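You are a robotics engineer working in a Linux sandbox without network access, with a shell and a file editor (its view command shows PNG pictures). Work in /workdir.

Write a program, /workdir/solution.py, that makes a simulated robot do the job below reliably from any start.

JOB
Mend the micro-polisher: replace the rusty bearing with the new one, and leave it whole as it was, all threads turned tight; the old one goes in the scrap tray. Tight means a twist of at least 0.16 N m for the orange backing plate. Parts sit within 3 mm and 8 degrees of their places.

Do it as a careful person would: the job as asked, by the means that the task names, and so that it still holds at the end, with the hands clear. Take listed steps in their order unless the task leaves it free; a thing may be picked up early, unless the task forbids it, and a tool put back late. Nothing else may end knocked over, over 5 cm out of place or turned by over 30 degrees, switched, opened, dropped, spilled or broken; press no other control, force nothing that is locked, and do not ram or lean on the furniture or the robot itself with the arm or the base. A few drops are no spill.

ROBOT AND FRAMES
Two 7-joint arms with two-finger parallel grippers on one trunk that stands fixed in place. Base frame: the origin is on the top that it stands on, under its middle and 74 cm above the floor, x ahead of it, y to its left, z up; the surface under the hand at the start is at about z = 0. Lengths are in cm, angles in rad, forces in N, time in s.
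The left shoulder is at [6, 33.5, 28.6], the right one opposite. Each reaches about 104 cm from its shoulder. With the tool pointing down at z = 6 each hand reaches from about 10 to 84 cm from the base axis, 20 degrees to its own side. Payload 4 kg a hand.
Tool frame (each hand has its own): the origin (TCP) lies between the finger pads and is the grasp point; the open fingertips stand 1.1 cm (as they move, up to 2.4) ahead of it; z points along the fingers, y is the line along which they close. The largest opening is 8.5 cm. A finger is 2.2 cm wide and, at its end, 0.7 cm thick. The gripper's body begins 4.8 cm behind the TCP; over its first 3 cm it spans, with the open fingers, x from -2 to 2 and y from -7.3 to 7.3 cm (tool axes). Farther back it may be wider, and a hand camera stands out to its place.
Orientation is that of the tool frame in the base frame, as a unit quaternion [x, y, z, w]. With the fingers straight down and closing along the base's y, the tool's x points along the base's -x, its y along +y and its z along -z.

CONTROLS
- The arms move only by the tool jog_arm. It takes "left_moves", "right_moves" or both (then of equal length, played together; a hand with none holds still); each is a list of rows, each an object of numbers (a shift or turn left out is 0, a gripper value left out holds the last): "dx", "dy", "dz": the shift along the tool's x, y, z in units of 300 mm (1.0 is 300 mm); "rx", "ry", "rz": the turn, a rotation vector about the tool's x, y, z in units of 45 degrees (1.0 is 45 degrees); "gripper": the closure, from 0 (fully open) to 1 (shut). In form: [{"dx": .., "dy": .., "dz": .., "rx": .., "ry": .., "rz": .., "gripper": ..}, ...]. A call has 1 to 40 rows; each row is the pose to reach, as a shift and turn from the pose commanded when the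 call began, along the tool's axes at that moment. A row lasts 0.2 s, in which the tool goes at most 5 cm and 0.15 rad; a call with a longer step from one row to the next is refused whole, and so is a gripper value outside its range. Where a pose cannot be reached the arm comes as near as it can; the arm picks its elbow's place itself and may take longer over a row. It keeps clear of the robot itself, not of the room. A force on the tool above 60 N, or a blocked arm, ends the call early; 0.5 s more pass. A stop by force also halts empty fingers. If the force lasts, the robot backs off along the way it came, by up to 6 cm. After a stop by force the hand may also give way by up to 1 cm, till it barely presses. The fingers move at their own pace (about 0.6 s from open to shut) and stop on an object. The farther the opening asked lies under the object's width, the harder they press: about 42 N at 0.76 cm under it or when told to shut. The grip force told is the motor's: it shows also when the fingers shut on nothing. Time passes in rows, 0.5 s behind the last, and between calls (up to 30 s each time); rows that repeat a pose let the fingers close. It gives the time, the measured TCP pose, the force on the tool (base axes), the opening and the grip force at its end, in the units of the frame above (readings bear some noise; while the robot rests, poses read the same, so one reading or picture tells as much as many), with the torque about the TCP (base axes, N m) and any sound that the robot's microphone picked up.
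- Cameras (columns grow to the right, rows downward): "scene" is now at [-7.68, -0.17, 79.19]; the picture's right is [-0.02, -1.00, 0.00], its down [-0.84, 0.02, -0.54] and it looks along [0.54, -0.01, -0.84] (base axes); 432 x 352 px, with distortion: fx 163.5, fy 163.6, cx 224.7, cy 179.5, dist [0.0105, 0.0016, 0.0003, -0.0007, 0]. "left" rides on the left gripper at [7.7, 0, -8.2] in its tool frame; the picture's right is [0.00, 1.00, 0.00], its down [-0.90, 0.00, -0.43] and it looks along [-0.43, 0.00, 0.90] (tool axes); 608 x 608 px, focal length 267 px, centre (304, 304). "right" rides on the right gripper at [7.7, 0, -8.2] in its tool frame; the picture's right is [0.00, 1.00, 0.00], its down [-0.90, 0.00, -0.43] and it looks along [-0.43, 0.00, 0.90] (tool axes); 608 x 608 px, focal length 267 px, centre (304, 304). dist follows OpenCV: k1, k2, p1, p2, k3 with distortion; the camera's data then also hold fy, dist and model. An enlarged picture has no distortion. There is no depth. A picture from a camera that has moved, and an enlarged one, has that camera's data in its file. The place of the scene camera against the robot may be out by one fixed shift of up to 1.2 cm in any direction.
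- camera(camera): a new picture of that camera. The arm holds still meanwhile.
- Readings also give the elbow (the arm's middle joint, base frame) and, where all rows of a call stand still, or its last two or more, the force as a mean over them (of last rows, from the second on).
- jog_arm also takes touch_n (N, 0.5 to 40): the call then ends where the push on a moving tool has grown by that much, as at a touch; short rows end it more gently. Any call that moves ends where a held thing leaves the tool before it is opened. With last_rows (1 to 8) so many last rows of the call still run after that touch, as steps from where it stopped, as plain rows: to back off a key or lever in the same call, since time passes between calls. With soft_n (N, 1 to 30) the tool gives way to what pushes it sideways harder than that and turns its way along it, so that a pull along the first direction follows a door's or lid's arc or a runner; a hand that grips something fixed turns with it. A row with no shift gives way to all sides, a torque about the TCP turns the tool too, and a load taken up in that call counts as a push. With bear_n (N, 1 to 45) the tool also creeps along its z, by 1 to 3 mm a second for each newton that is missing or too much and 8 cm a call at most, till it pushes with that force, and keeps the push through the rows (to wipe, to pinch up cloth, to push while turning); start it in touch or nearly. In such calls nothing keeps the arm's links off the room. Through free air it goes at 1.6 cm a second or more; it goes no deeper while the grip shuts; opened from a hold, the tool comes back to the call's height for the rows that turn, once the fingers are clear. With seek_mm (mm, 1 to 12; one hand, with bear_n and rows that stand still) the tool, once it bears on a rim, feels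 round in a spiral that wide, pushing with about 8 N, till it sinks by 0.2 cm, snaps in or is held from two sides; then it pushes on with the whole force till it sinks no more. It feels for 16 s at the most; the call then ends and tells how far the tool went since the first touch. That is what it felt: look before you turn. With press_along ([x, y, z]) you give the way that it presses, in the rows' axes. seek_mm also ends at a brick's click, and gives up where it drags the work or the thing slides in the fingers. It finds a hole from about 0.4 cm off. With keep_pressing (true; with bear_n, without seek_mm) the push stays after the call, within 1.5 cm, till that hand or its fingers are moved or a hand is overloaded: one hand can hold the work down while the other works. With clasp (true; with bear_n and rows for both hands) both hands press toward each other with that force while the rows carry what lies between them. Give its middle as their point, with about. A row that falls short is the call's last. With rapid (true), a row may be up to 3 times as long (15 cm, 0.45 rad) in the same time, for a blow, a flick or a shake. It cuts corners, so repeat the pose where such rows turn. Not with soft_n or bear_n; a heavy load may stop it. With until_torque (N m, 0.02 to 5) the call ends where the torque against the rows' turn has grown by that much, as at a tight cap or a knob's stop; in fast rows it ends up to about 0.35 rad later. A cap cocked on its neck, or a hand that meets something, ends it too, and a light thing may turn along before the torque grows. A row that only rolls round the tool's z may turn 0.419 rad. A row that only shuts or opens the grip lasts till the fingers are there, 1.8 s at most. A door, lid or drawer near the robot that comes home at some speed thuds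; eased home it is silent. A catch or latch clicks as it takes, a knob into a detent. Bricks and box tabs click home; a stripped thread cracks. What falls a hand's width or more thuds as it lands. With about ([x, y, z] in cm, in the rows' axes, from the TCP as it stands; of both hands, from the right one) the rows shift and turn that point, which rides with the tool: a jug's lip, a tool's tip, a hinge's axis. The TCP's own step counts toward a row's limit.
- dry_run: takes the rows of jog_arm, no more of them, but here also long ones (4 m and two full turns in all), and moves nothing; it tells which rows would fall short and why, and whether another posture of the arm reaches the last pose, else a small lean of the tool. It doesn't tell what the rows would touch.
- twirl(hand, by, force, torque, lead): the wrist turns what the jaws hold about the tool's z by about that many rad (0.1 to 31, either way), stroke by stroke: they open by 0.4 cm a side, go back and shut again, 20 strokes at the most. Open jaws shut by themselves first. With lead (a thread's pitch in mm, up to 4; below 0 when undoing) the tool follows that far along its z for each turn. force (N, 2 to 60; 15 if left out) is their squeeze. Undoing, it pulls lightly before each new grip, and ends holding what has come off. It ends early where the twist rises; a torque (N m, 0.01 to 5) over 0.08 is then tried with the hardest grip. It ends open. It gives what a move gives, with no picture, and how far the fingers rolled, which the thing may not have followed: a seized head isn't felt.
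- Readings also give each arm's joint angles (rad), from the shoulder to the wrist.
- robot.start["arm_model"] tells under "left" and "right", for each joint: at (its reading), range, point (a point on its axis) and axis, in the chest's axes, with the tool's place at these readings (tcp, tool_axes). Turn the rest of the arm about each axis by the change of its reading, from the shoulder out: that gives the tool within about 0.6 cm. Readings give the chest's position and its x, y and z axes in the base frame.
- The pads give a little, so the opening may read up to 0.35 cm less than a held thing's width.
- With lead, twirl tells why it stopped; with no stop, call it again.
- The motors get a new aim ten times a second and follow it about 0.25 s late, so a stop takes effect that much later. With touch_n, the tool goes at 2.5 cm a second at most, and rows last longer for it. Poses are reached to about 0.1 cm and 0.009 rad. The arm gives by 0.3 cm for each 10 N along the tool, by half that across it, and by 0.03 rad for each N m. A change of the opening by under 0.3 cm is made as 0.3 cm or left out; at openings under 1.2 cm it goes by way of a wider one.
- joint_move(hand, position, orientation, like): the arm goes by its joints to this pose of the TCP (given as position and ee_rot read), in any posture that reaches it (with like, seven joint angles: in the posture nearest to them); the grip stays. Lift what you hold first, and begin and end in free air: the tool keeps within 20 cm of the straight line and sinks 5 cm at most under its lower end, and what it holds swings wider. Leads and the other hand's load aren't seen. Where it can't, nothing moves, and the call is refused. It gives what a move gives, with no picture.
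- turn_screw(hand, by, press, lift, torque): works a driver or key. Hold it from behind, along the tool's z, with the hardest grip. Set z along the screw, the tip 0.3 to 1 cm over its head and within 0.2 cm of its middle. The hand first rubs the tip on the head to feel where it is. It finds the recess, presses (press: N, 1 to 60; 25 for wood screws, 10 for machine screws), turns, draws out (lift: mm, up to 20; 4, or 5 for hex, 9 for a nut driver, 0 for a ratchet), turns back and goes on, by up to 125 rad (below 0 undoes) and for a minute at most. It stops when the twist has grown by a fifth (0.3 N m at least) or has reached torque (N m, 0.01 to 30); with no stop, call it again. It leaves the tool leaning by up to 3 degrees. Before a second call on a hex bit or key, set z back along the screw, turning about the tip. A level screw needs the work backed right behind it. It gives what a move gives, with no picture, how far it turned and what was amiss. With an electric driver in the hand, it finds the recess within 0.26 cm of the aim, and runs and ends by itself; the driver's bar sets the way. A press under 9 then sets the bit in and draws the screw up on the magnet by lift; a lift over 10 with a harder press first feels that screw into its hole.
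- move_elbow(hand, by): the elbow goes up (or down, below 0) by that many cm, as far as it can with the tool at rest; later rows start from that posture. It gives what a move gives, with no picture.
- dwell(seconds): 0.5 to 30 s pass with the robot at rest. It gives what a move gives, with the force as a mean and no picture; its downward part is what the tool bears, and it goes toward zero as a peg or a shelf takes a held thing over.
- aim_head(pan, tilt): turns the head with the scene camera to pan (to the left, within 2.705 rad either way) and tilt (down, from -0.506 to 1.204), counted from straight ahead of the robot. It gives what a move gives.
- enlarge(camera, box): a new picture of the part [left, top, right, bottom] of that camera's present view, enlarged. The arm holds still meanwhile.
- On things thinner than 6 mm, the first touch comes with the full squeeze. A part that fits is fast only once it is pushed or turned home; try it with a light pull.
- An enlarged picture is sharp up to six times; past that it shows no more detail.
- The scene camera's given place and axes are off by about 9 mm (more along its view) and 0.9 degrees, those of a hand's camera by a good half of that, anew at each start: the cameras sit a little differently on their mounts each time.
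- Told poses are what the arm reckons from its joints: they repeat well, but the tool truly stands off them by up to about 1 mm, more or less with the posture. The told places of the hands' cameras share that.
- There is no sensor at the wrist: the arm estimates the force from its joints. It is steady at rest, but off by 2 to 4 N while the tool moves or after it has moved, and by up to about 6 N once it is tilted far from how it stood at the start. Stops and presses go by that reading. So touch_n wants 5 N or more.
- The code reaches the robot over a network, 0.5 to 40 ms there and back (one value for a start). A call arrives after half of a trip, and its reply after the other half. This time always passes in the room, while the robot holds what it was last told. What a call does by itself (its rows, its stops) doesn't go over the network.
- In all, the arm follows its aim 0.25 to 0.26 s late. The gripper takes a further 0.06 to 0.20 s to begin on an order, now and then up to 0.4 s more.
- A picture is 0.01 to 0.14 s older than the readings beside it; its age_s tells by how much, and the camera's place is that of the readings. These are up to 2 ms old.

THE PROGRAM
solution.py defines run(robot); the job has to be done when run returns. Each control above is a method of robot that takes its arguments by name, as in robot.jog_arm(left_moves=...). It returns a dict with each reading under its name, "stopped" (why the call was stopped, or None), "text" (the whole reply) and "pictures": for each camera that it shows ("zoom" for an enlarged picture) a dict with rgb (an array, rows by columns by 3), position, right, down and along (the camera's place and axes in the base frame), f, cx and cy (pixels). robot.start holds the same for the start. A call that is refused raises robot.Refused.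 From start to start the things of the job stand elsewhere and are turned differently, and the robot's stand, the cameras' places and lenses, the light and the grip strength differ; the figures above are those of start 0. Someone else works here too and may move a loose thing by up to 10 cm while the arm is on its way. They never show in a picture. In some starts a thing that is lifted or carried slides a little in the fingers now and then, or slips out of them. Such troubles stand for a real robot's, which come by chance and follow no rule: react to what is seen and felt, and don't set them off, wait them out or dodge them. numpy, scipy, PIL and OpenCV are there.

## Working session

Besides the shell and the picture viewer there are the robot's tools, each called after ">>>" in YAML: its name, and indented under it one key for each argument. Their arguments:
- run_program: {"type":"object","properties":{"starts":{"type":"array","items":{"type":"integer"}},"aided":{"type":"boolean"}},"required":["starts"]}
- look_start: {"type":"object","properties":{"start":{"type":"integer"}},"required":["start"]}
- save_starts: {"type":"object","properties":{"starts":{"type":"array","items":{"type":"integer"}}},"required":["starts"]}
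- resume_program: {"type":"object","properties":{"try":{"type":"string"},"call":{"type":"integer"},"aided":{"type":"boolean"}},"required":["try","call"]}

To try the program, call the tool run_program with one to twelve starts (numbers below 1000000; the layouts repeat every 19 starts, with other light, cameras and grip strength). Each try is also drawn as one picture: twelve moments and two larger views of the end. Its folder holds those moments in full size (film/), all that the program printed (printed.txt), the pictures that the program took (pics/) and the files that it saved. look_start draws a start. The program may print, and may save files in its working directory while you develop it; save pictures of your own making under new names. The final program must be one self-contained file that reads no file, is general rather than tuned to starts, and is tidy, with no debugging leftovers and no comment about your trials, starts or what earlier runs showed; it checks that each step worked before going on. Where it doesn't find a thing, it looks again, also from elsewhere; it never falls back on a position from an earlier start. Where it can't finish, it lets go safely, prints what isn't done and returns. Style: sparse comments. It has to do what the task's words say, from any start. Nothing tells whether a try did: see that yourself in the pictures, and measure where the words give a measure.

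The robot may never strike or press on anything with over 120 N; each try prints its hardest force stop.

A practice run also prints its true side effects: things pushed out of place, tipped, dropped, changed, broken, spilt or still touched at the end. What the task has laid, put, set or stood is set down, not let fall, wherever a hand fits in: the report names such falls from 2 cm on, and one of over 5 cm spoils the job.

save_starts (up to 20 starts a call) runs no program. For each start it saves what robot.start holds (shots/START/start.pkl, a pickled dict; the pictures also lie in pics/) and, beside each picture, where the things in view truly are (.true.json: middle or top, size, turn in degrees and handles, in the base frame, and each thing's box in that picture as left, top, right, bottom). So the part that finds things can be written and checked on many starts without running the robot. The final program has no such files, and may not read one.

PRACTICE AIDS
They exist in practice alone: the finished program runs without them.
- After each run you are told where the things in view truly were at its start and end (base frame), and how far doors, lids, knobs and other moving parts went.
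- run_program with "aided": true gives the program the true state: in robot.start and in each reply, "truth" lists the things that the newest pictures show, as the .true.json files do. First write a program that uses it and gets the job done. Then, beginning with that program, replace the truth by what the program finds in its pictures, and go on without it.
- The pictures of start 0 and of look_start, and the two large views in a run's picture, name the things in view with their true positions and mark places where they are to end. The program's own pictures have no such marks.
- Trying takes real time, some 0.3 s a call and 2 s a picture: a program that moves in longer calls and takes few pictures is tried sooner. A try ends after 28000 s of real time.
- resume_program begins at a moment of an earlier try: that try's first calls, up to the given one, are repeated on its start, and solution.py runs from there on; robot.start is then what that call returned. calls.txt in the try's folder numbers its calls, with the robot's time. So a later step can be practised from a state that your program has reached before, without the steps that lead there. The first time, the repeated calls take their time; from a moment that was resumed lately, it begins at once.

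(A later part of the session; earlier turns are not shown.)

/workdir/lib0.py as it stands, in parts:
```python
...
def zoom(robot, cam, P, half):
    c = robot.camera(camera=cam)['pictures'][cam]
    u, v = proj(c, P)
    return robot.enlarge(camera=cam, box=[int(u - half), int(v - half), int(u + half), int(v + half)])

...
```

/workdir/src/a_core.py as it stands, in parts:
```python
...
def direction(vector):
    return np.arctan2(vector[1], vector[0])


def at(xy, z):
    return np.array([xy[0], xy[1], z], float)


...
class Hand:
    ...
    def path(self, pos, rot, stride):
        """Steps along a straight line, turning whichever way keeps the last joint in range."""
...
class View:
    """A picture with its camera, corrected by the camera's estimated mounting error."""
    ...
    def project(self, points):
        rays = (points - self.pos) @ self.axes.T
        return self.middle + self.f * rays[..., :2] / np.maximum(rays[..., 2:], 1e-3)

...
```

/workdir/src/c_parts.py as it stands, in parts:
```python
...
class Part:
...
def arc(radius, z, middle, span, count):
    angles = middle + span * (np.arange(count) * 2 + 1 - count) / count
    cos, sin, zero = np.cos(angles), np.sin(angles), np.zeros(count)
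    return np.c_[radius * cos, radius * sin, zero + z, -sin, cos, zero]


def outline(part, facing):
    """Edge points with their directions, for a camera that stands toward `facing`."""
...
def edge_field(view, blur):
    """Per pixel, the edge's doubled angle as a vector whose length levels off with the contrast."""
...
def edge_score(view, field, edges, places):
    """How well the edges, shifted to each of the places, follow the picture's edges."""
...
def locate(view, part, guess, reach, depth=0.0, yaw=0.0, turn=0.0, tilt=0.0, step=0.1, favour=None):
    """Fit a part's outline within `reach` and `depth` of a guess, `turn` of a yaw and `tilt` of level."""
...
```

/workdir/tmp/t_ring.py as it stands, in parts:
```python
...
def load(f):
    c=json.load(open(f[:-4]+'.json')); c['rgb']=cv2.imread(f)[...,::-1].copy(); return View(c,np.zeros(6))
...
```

View /workdir/tmp/v.png

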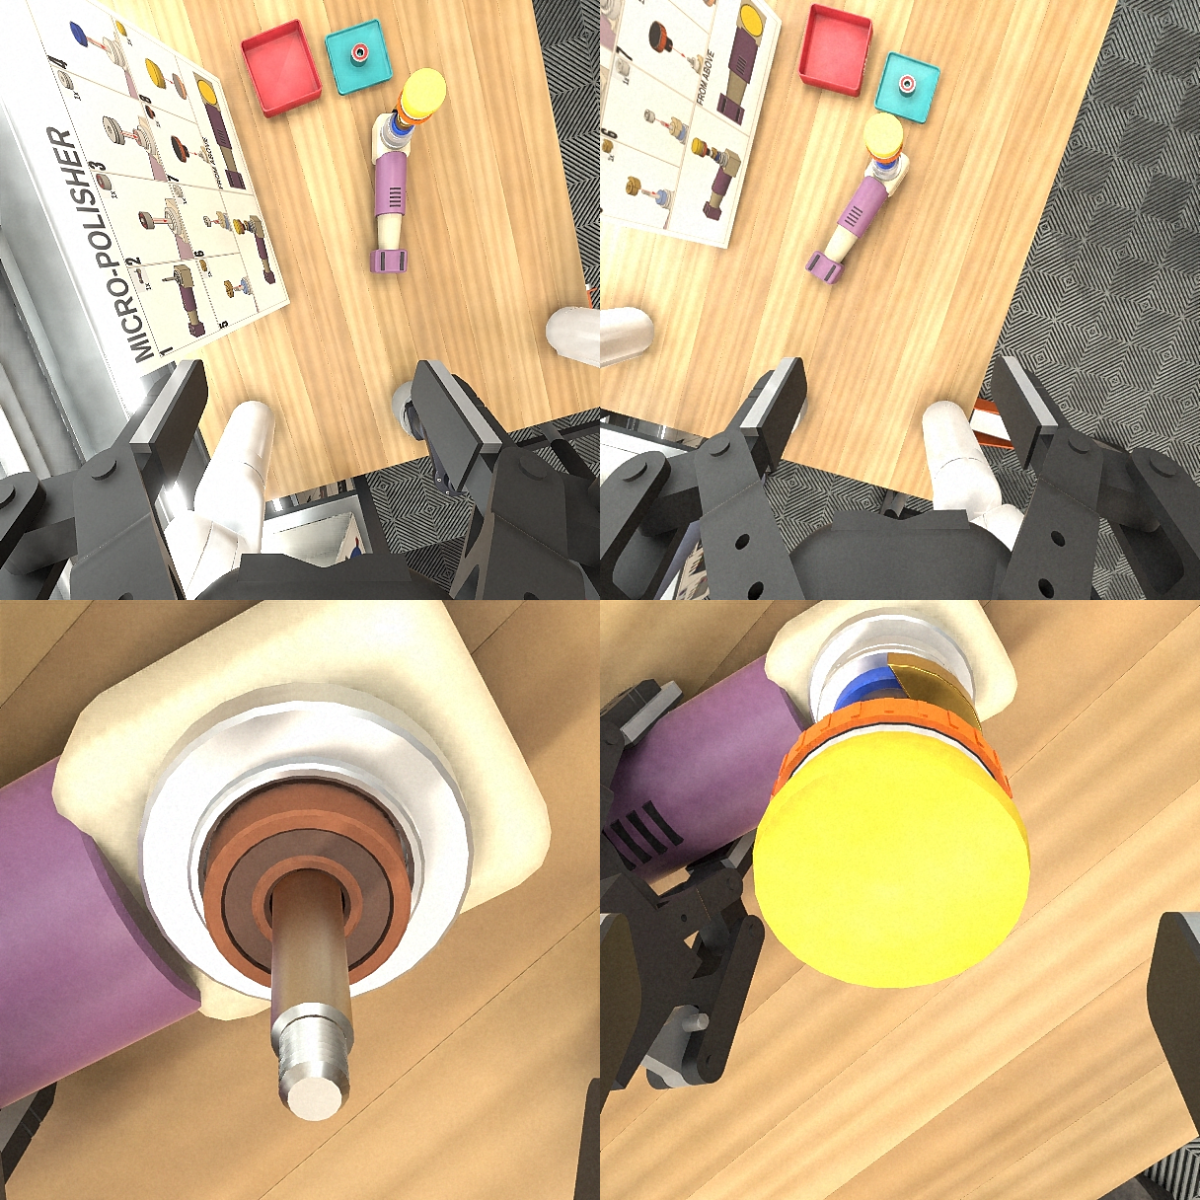

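```bash
cd /workdir; cat tmp/t_ring.py | head -40; cat > tmp/seen.py <<'E'
import sys,pickle,glob,cv2,numpy as np
sys.path.insert(0,'/workdir')
import importlib, solution as S
def seen(run):
    out=[]
    for d in sorted(glob.glob(f'/workdir/runs/{run}*')):
        try: f=open(d+'/seen.pkl','rb')
        except FileNotFoundError: continue
        import json
        metas=[(p,json.load(open(p))) for p in sorted(glob.glob(d+'/pics/*zoom.json'))]
        while True:
            try: r=pickle.load(f)
            except EOFError: break
            pic=r['picture']
            best=min(metas,key=lambda m:np.abs(np.array(m[1]['position'])-pic['position']).sum()+abs(m[1].get('f',0)-pic['f'])/100+abs(m[1].get('cx',0)-pic['cx'])/100+abs(m[1].get('time_s',0)-r.get('t',m[1].get('time_s',0))))
            r['file']=best[0][:-5]+'.png'; r['run']=d.split('/')[-1]
            pic['rgb']=cv2.imread(r['file'])[...,::-1].copy()
            v=S.View(pic,np.zeros(6)); v.pos,v.axes=r['pos'],r['axes']; r['view']=v
            out.append(r)
    return out
def part(name): return next(p for p in S.STACK+[S.OLD,S.NEW] if p.name==name)
def draw(img,view,pts,col=(0,255,0)):
    for u,v in view.project(pts): cv2.circle(img,(int(round(u*8)),int(round(v*8))),8,col,-1,cv2.LINE_AA,3)
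E
cat runs/017_start1/pics/223_zoom.json; python - <<'E'
import sys; sys.path.insert(0,'/workdir/tmp')
from seen import *
R=seen('017'); ims=[]
for r in R[2:]:
    v=r['view']; c=r['seen'][0]
    best=[]
    for rad in np.arange(0.22,0.45,0.02):
        T=S.Part('tip',rad,0,11.6,(rad,),0,0,0,'')
        s=S.locate(v,T,S.at(c,11.6),0.4,step=0.04); best.append((round(s.score,2),round(rad,2),s.pos[:2]))
    b=max(best,key=lambda x:x[0]); print(r['part'],r['file'][-12:],c[:2],b,[x[0] for x in best])
    img=v.rgb[...,::-1].copy(); u,w=v.project(S.at(b[2],11.6))
    draw(img,v,S.at(b[2],11.6)+S.arc(b[1],0,0,np.pi,12)[:,:3]); draw(img,v,S.at(b[2],10.5)+S.arc(.5,0,0,np.pi,12)[:,:3],(0,0,255))
    ims.append(cv2.resize(cv2.getRectSubPix(img,(200,200),(float(u),float(w-40))),(300,300)))
cv2.imwrite('/workdir/tmp/v.png',np.hstack(ims))
E
```

```text
import sys,time,json,glob
exec(open('src/a_core.py').read()+open('src/c_parts.py').read())
np.set_printoptions(precision=2,suppress=True)
def load(f):
    c=json.load(open(f[:-4]+'.json')); c['rgb']=cv2.imread(f)[...,::-1].copy(); return View(c,np.zeros(6))
def centre(v,z,px=(304,304)):
    r=np.r_[(np.array(px)-v.middle)/v.f,1]@v.axes
    return v.pos+r*(z-v.pos[2])/r[2]
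def draw(v,part,s):
    im=v.rgb[...,::-1].copy(); sight=v.pos-s.pos; across=np.cross(UP,at(unit(direction(sight)),0))
    rot=Rot.from_rotvec(s.tilt*across)*Rot.from_euler('z',s.yaw)
    for p in v.project(s.pos+rot.apply(outline(part,direction(sight)-s.yaw)[:,:3])): cv2.circle(im,tuple(int(round(x)) for x in p),2,(0,255,0),-1)
    return im
if __name__=='__main__':
  ims=[]
  for n,part,z in [('097',PLATE,2.6),('124',SPACER,1),('152',WEIGHT,1.1),('177',SEAL,.9),('205',COVER,1.4),('209',OLD,7),('101',SPACER,10.5),('129',WEIGHT,9.5),('156',SEAL,8.4),('182',COVER,7.5)]:
    v=load(f'runs/009_start1/pics/{n}_zoom.png'); t0=time.time()
    g=centre(v,z)
    s=locate(v,part,g,2.0,turn=np.pi); s2=locate(v,part,s.pos,.3,depth=1.5,yaw=s.yaw,turn=.1,tilt=.3)
    print(n,part.name,s.pos,'%.2f %.2f'%(s.yaw,s.score),'|',s2.pos,'%.2f %.3f %.2f'%(s2.yaw,s2.tilt,s2.score),'%.1f'%(time.time()-t0))
    ims.append(cv2.resize(draw(v,part,s2)[80:530,80:530],(380,380)))
  cv2.imwrite('tmp/v.png',np.vstack([np.hstack(ims[i:i+5]) for i in (0,5)]))
{"position": [55.48, -1.95, 22.75], "right": [0.6798, -0.7334, 0.0014], "down": [-0.6624, -0.6131, 0.4305], "along": [-0.3148, -0.2936, -0.9026], "f": 1269.4, "cx": 299.2, "cy": 266.0, "age_s": 0.023}spacer 146_zoom.png [49.87 -7.46] (np.float64(0.62), np.float64(0.28), array([49.87, -7.47])) [np.float64(0.3), np.float64(0.32), np.float64(0.36), np.float64(0.62), np.float64(0.6), np.float64(0.42), np.float64(0.32), np.float64(0.2), np.float64(0.36), np.float64(0.41), np.float64(0.25), np.float64(0.19)]
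counterweight 165_zoom.png [49.87 -7.54] (np.float64(0.7), np.float64(0.3), array([49.86, -7.51])) [np.float64(0.31), np.float64(0.33), np.float64(0.39), np.float64(0.66), np.float64(0.7), np.float64(0.44), np.float64(0.33), np.float64(0.24), np.float64(0.3), np.float64(0.36), np.float64(0.23), np.float64(0.16)]
dust seal 184_zoom.png [49.91 -7.49] (np.float64(0.69), np.float64(0.3), array([49.91, -7.49])) [np.float64(0.32), np.float64(0.34), np.float64(0.39), np.float64(0.64), np.float64(0.69), np.float64(0.42), np.float64(0.29), np.float64(0.22), np.float64(0.35), np.float64(0.41), np.float64(0.24), np.float64(0.17)]
bearing cover 203_zoom.png [49.84 -7.51] (np.float64(0.69), np.float64(0.3), array([49.9, -7.5])) [np.float64(0.31), np.float64(0.34), np.float64(0.38), np.float64(0.63), np.float64(0.69), np.float64(0.42), np.float64(0.29), np.float64(0.21), np.float64(0.32), np.float64(0.38), np.float64(0.2), np.float64(0.13)]
rusty bearing 223_zoom.png [49.9  -7.53] (np.float64(0.7), np.float64(0.3), array([49.89, -7.54])) [np.float64(0.32), np.float64(0.32), np.float64(0.36), np.float64(0.63), np.float64(0.7), np.float64(0.4), np.float64(0.28), np.float64(0.21), np.float64(0.35), np.float64(0.42), np.float64(0.22), np.float64(0.15)]
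```

View /workdir/tmp/v.png

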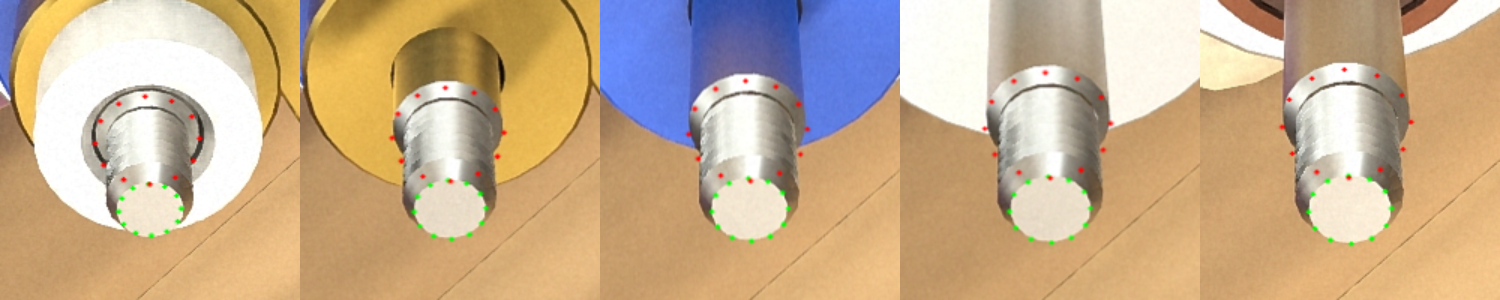

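```bash
cd /workdir; python - <<'E'
import sys; sys.path.insert(0,'/workdir/tmp')
from seen import *
from scipy.signal import find_peaks
R=seen('017'); ims=[]
T=S.Part('tip',.5,0,11.6,(.29,),1.25,0,0,'')
for r in R:
    v=r['view']; p=part(r['part']); c=r['seen'][0]
    if p.top<11:
        t=S.locate(v,T,S.at(c,11.6),0.6,step=0.04); c=S.at(t.pos,p.top); print('tip',t.pos,t.score)
    else:
        b=max(((S.locate(v,S.replace(p,rings=(x,),radius=x),c,.3),x) for x in np.arange(2.4,2.8,.02)),key=lambda a:a[0].score); c=b[0].pos; print(b)
    f=S.edge_field(v,1.1); rs=np.arange(.4,2.9,.01)
    sc=np.array([S.edge_score(v,f,S.arc(x,0,0,np.pi,90),c[None])[0] for x in rs])
    k,_=find_peaks(sc,height=.15); print(p.name,p.rings,[(round(float(rs[i]),2),round(float(sc[i]),2)) for i in k])
    fa=S.direction(v.pos-c); zs=np.arange(0,2.8,.02)
    sc=np.array([S.edge_score(v,f,S.arc(p.radius,-z,fa,1.0,30),c[None])[0] for z in zs])
    k,_=find_peaks(sc,height=.2); print('   wall',p.wall,[(round(float(zs[i]),2),round(float(sc[i]),2)) for i in k])
    img=v.rgb[...,::-1].copy(); draw(img,v,c+S.Rot.from_euler('z',r['seen'][1]).apply(S.outline(p,fa-r['seen'][1])[:,:3])); ims.append(cv2.resize(img,(400,400),interpolation=cv2.INTER_AREA))
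ims.append(ims[0]*0)
cv2.imwrite('/workdir/tmp/v.png',np.vstack([np.hstack(ims[:4]),np.hstack(ims[4:])]))
E
```

```text
([49.8  -7.22 15.2 ] yaw 0.0 tilt 0.0 sc 0.51, np.float64(2.58))
foam pad (2.68,) [(2.59, 0.5)]
   wall 2.0 [(0.54, 0.38), (0.66, 0.39), (0.72, 0.39), (0.96, 0.67), (1.24, 0.63), (1.4, 0.57), (1.74, 0.37), (2.66, 0.63)]
([49.77 -7.34 13.2 ] yaw 0.0 tilt 0.0 sc 0.66, np.float64(2.42))
backing plate (2.56, 2.4) [(2.43, 0.84), (2.57, 0.46)]
   wall 1.0 [(0.06, 0.36), (0.98, 0.67)]
tip [49.87 -7.46 11.6 ] 0.6499797720297216
spacer (1.1, 0.53) [(0.53, 0.48), (0.64, 0.55), (1.1, 0.64)]
   wall 1.0 [(0.02, 0.44), (0.9, 0.8), (1.42, 0.37), (1.62, 0.64), (2.64, 0.36)]
tip [49.86 -7.51 11.6 ] 0.7111604287402655
counterweight (1.35, 0.53) [(0.55, 0.31), (1.33, 0.61), (1.39, 0.56), (2.37, 0.25)]
   wall 1.1 [(0.12, 0.77), (1.1, 0.38), (1.68, 0.22), (2.38, 0.22), (2.74, 0.3)]
tip [49.9  -7.48 11.6 ] 0.7121898834727448
dust seal (1.68, 0.53) [(0.54, 0.36), (1.63, 0.4), (1.69, 0.6)]
   wall 0.9 [(0.78, 0.77), (1.86, 0.41), (2.1, 0.49), (2.48, 0.48), (2.6, 0.51), (2.66, 0.49)]
tip [49.91 -7.51 11.6 ] 0.6471486097699947
bearing cover (2.1, 0.55) [(0.5, 0.3), (0.56, 0.2), (2.0, 0.17), (2.08, 0.37), (2.11, 0.36), (2.13, 0.36), (2.18, 0.36)]
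   wall 1.4 [(0.16, 0.59), (0.3, 0.47), (1.1, 0.36), (1.34, 0.31)]
tip [49.88 -7.55 11.6 ] 0.6815116486512367
rusty bearing (1.48, 1.2, 0.72) [(0.51, 0.18), (0.55, 0.21), (0.62, 0.49), (0.8, 0.37), (1.18, 0.55), (1.23, 0.64), (1.49, 0.56), (1.67, 0.18), (1.7, 0.17), (1.78, 0.24), (1.84, 0.27), (1.87, 0.27), (1.96, 0.23)]
   wall 1.4 [(0.02, 0.57), (0.96, 0.68), (1.3, 0.81), (1.56, 0.51), (1.82, 0.48), (2.32, 0.44), (2.38, 0.43)]
```

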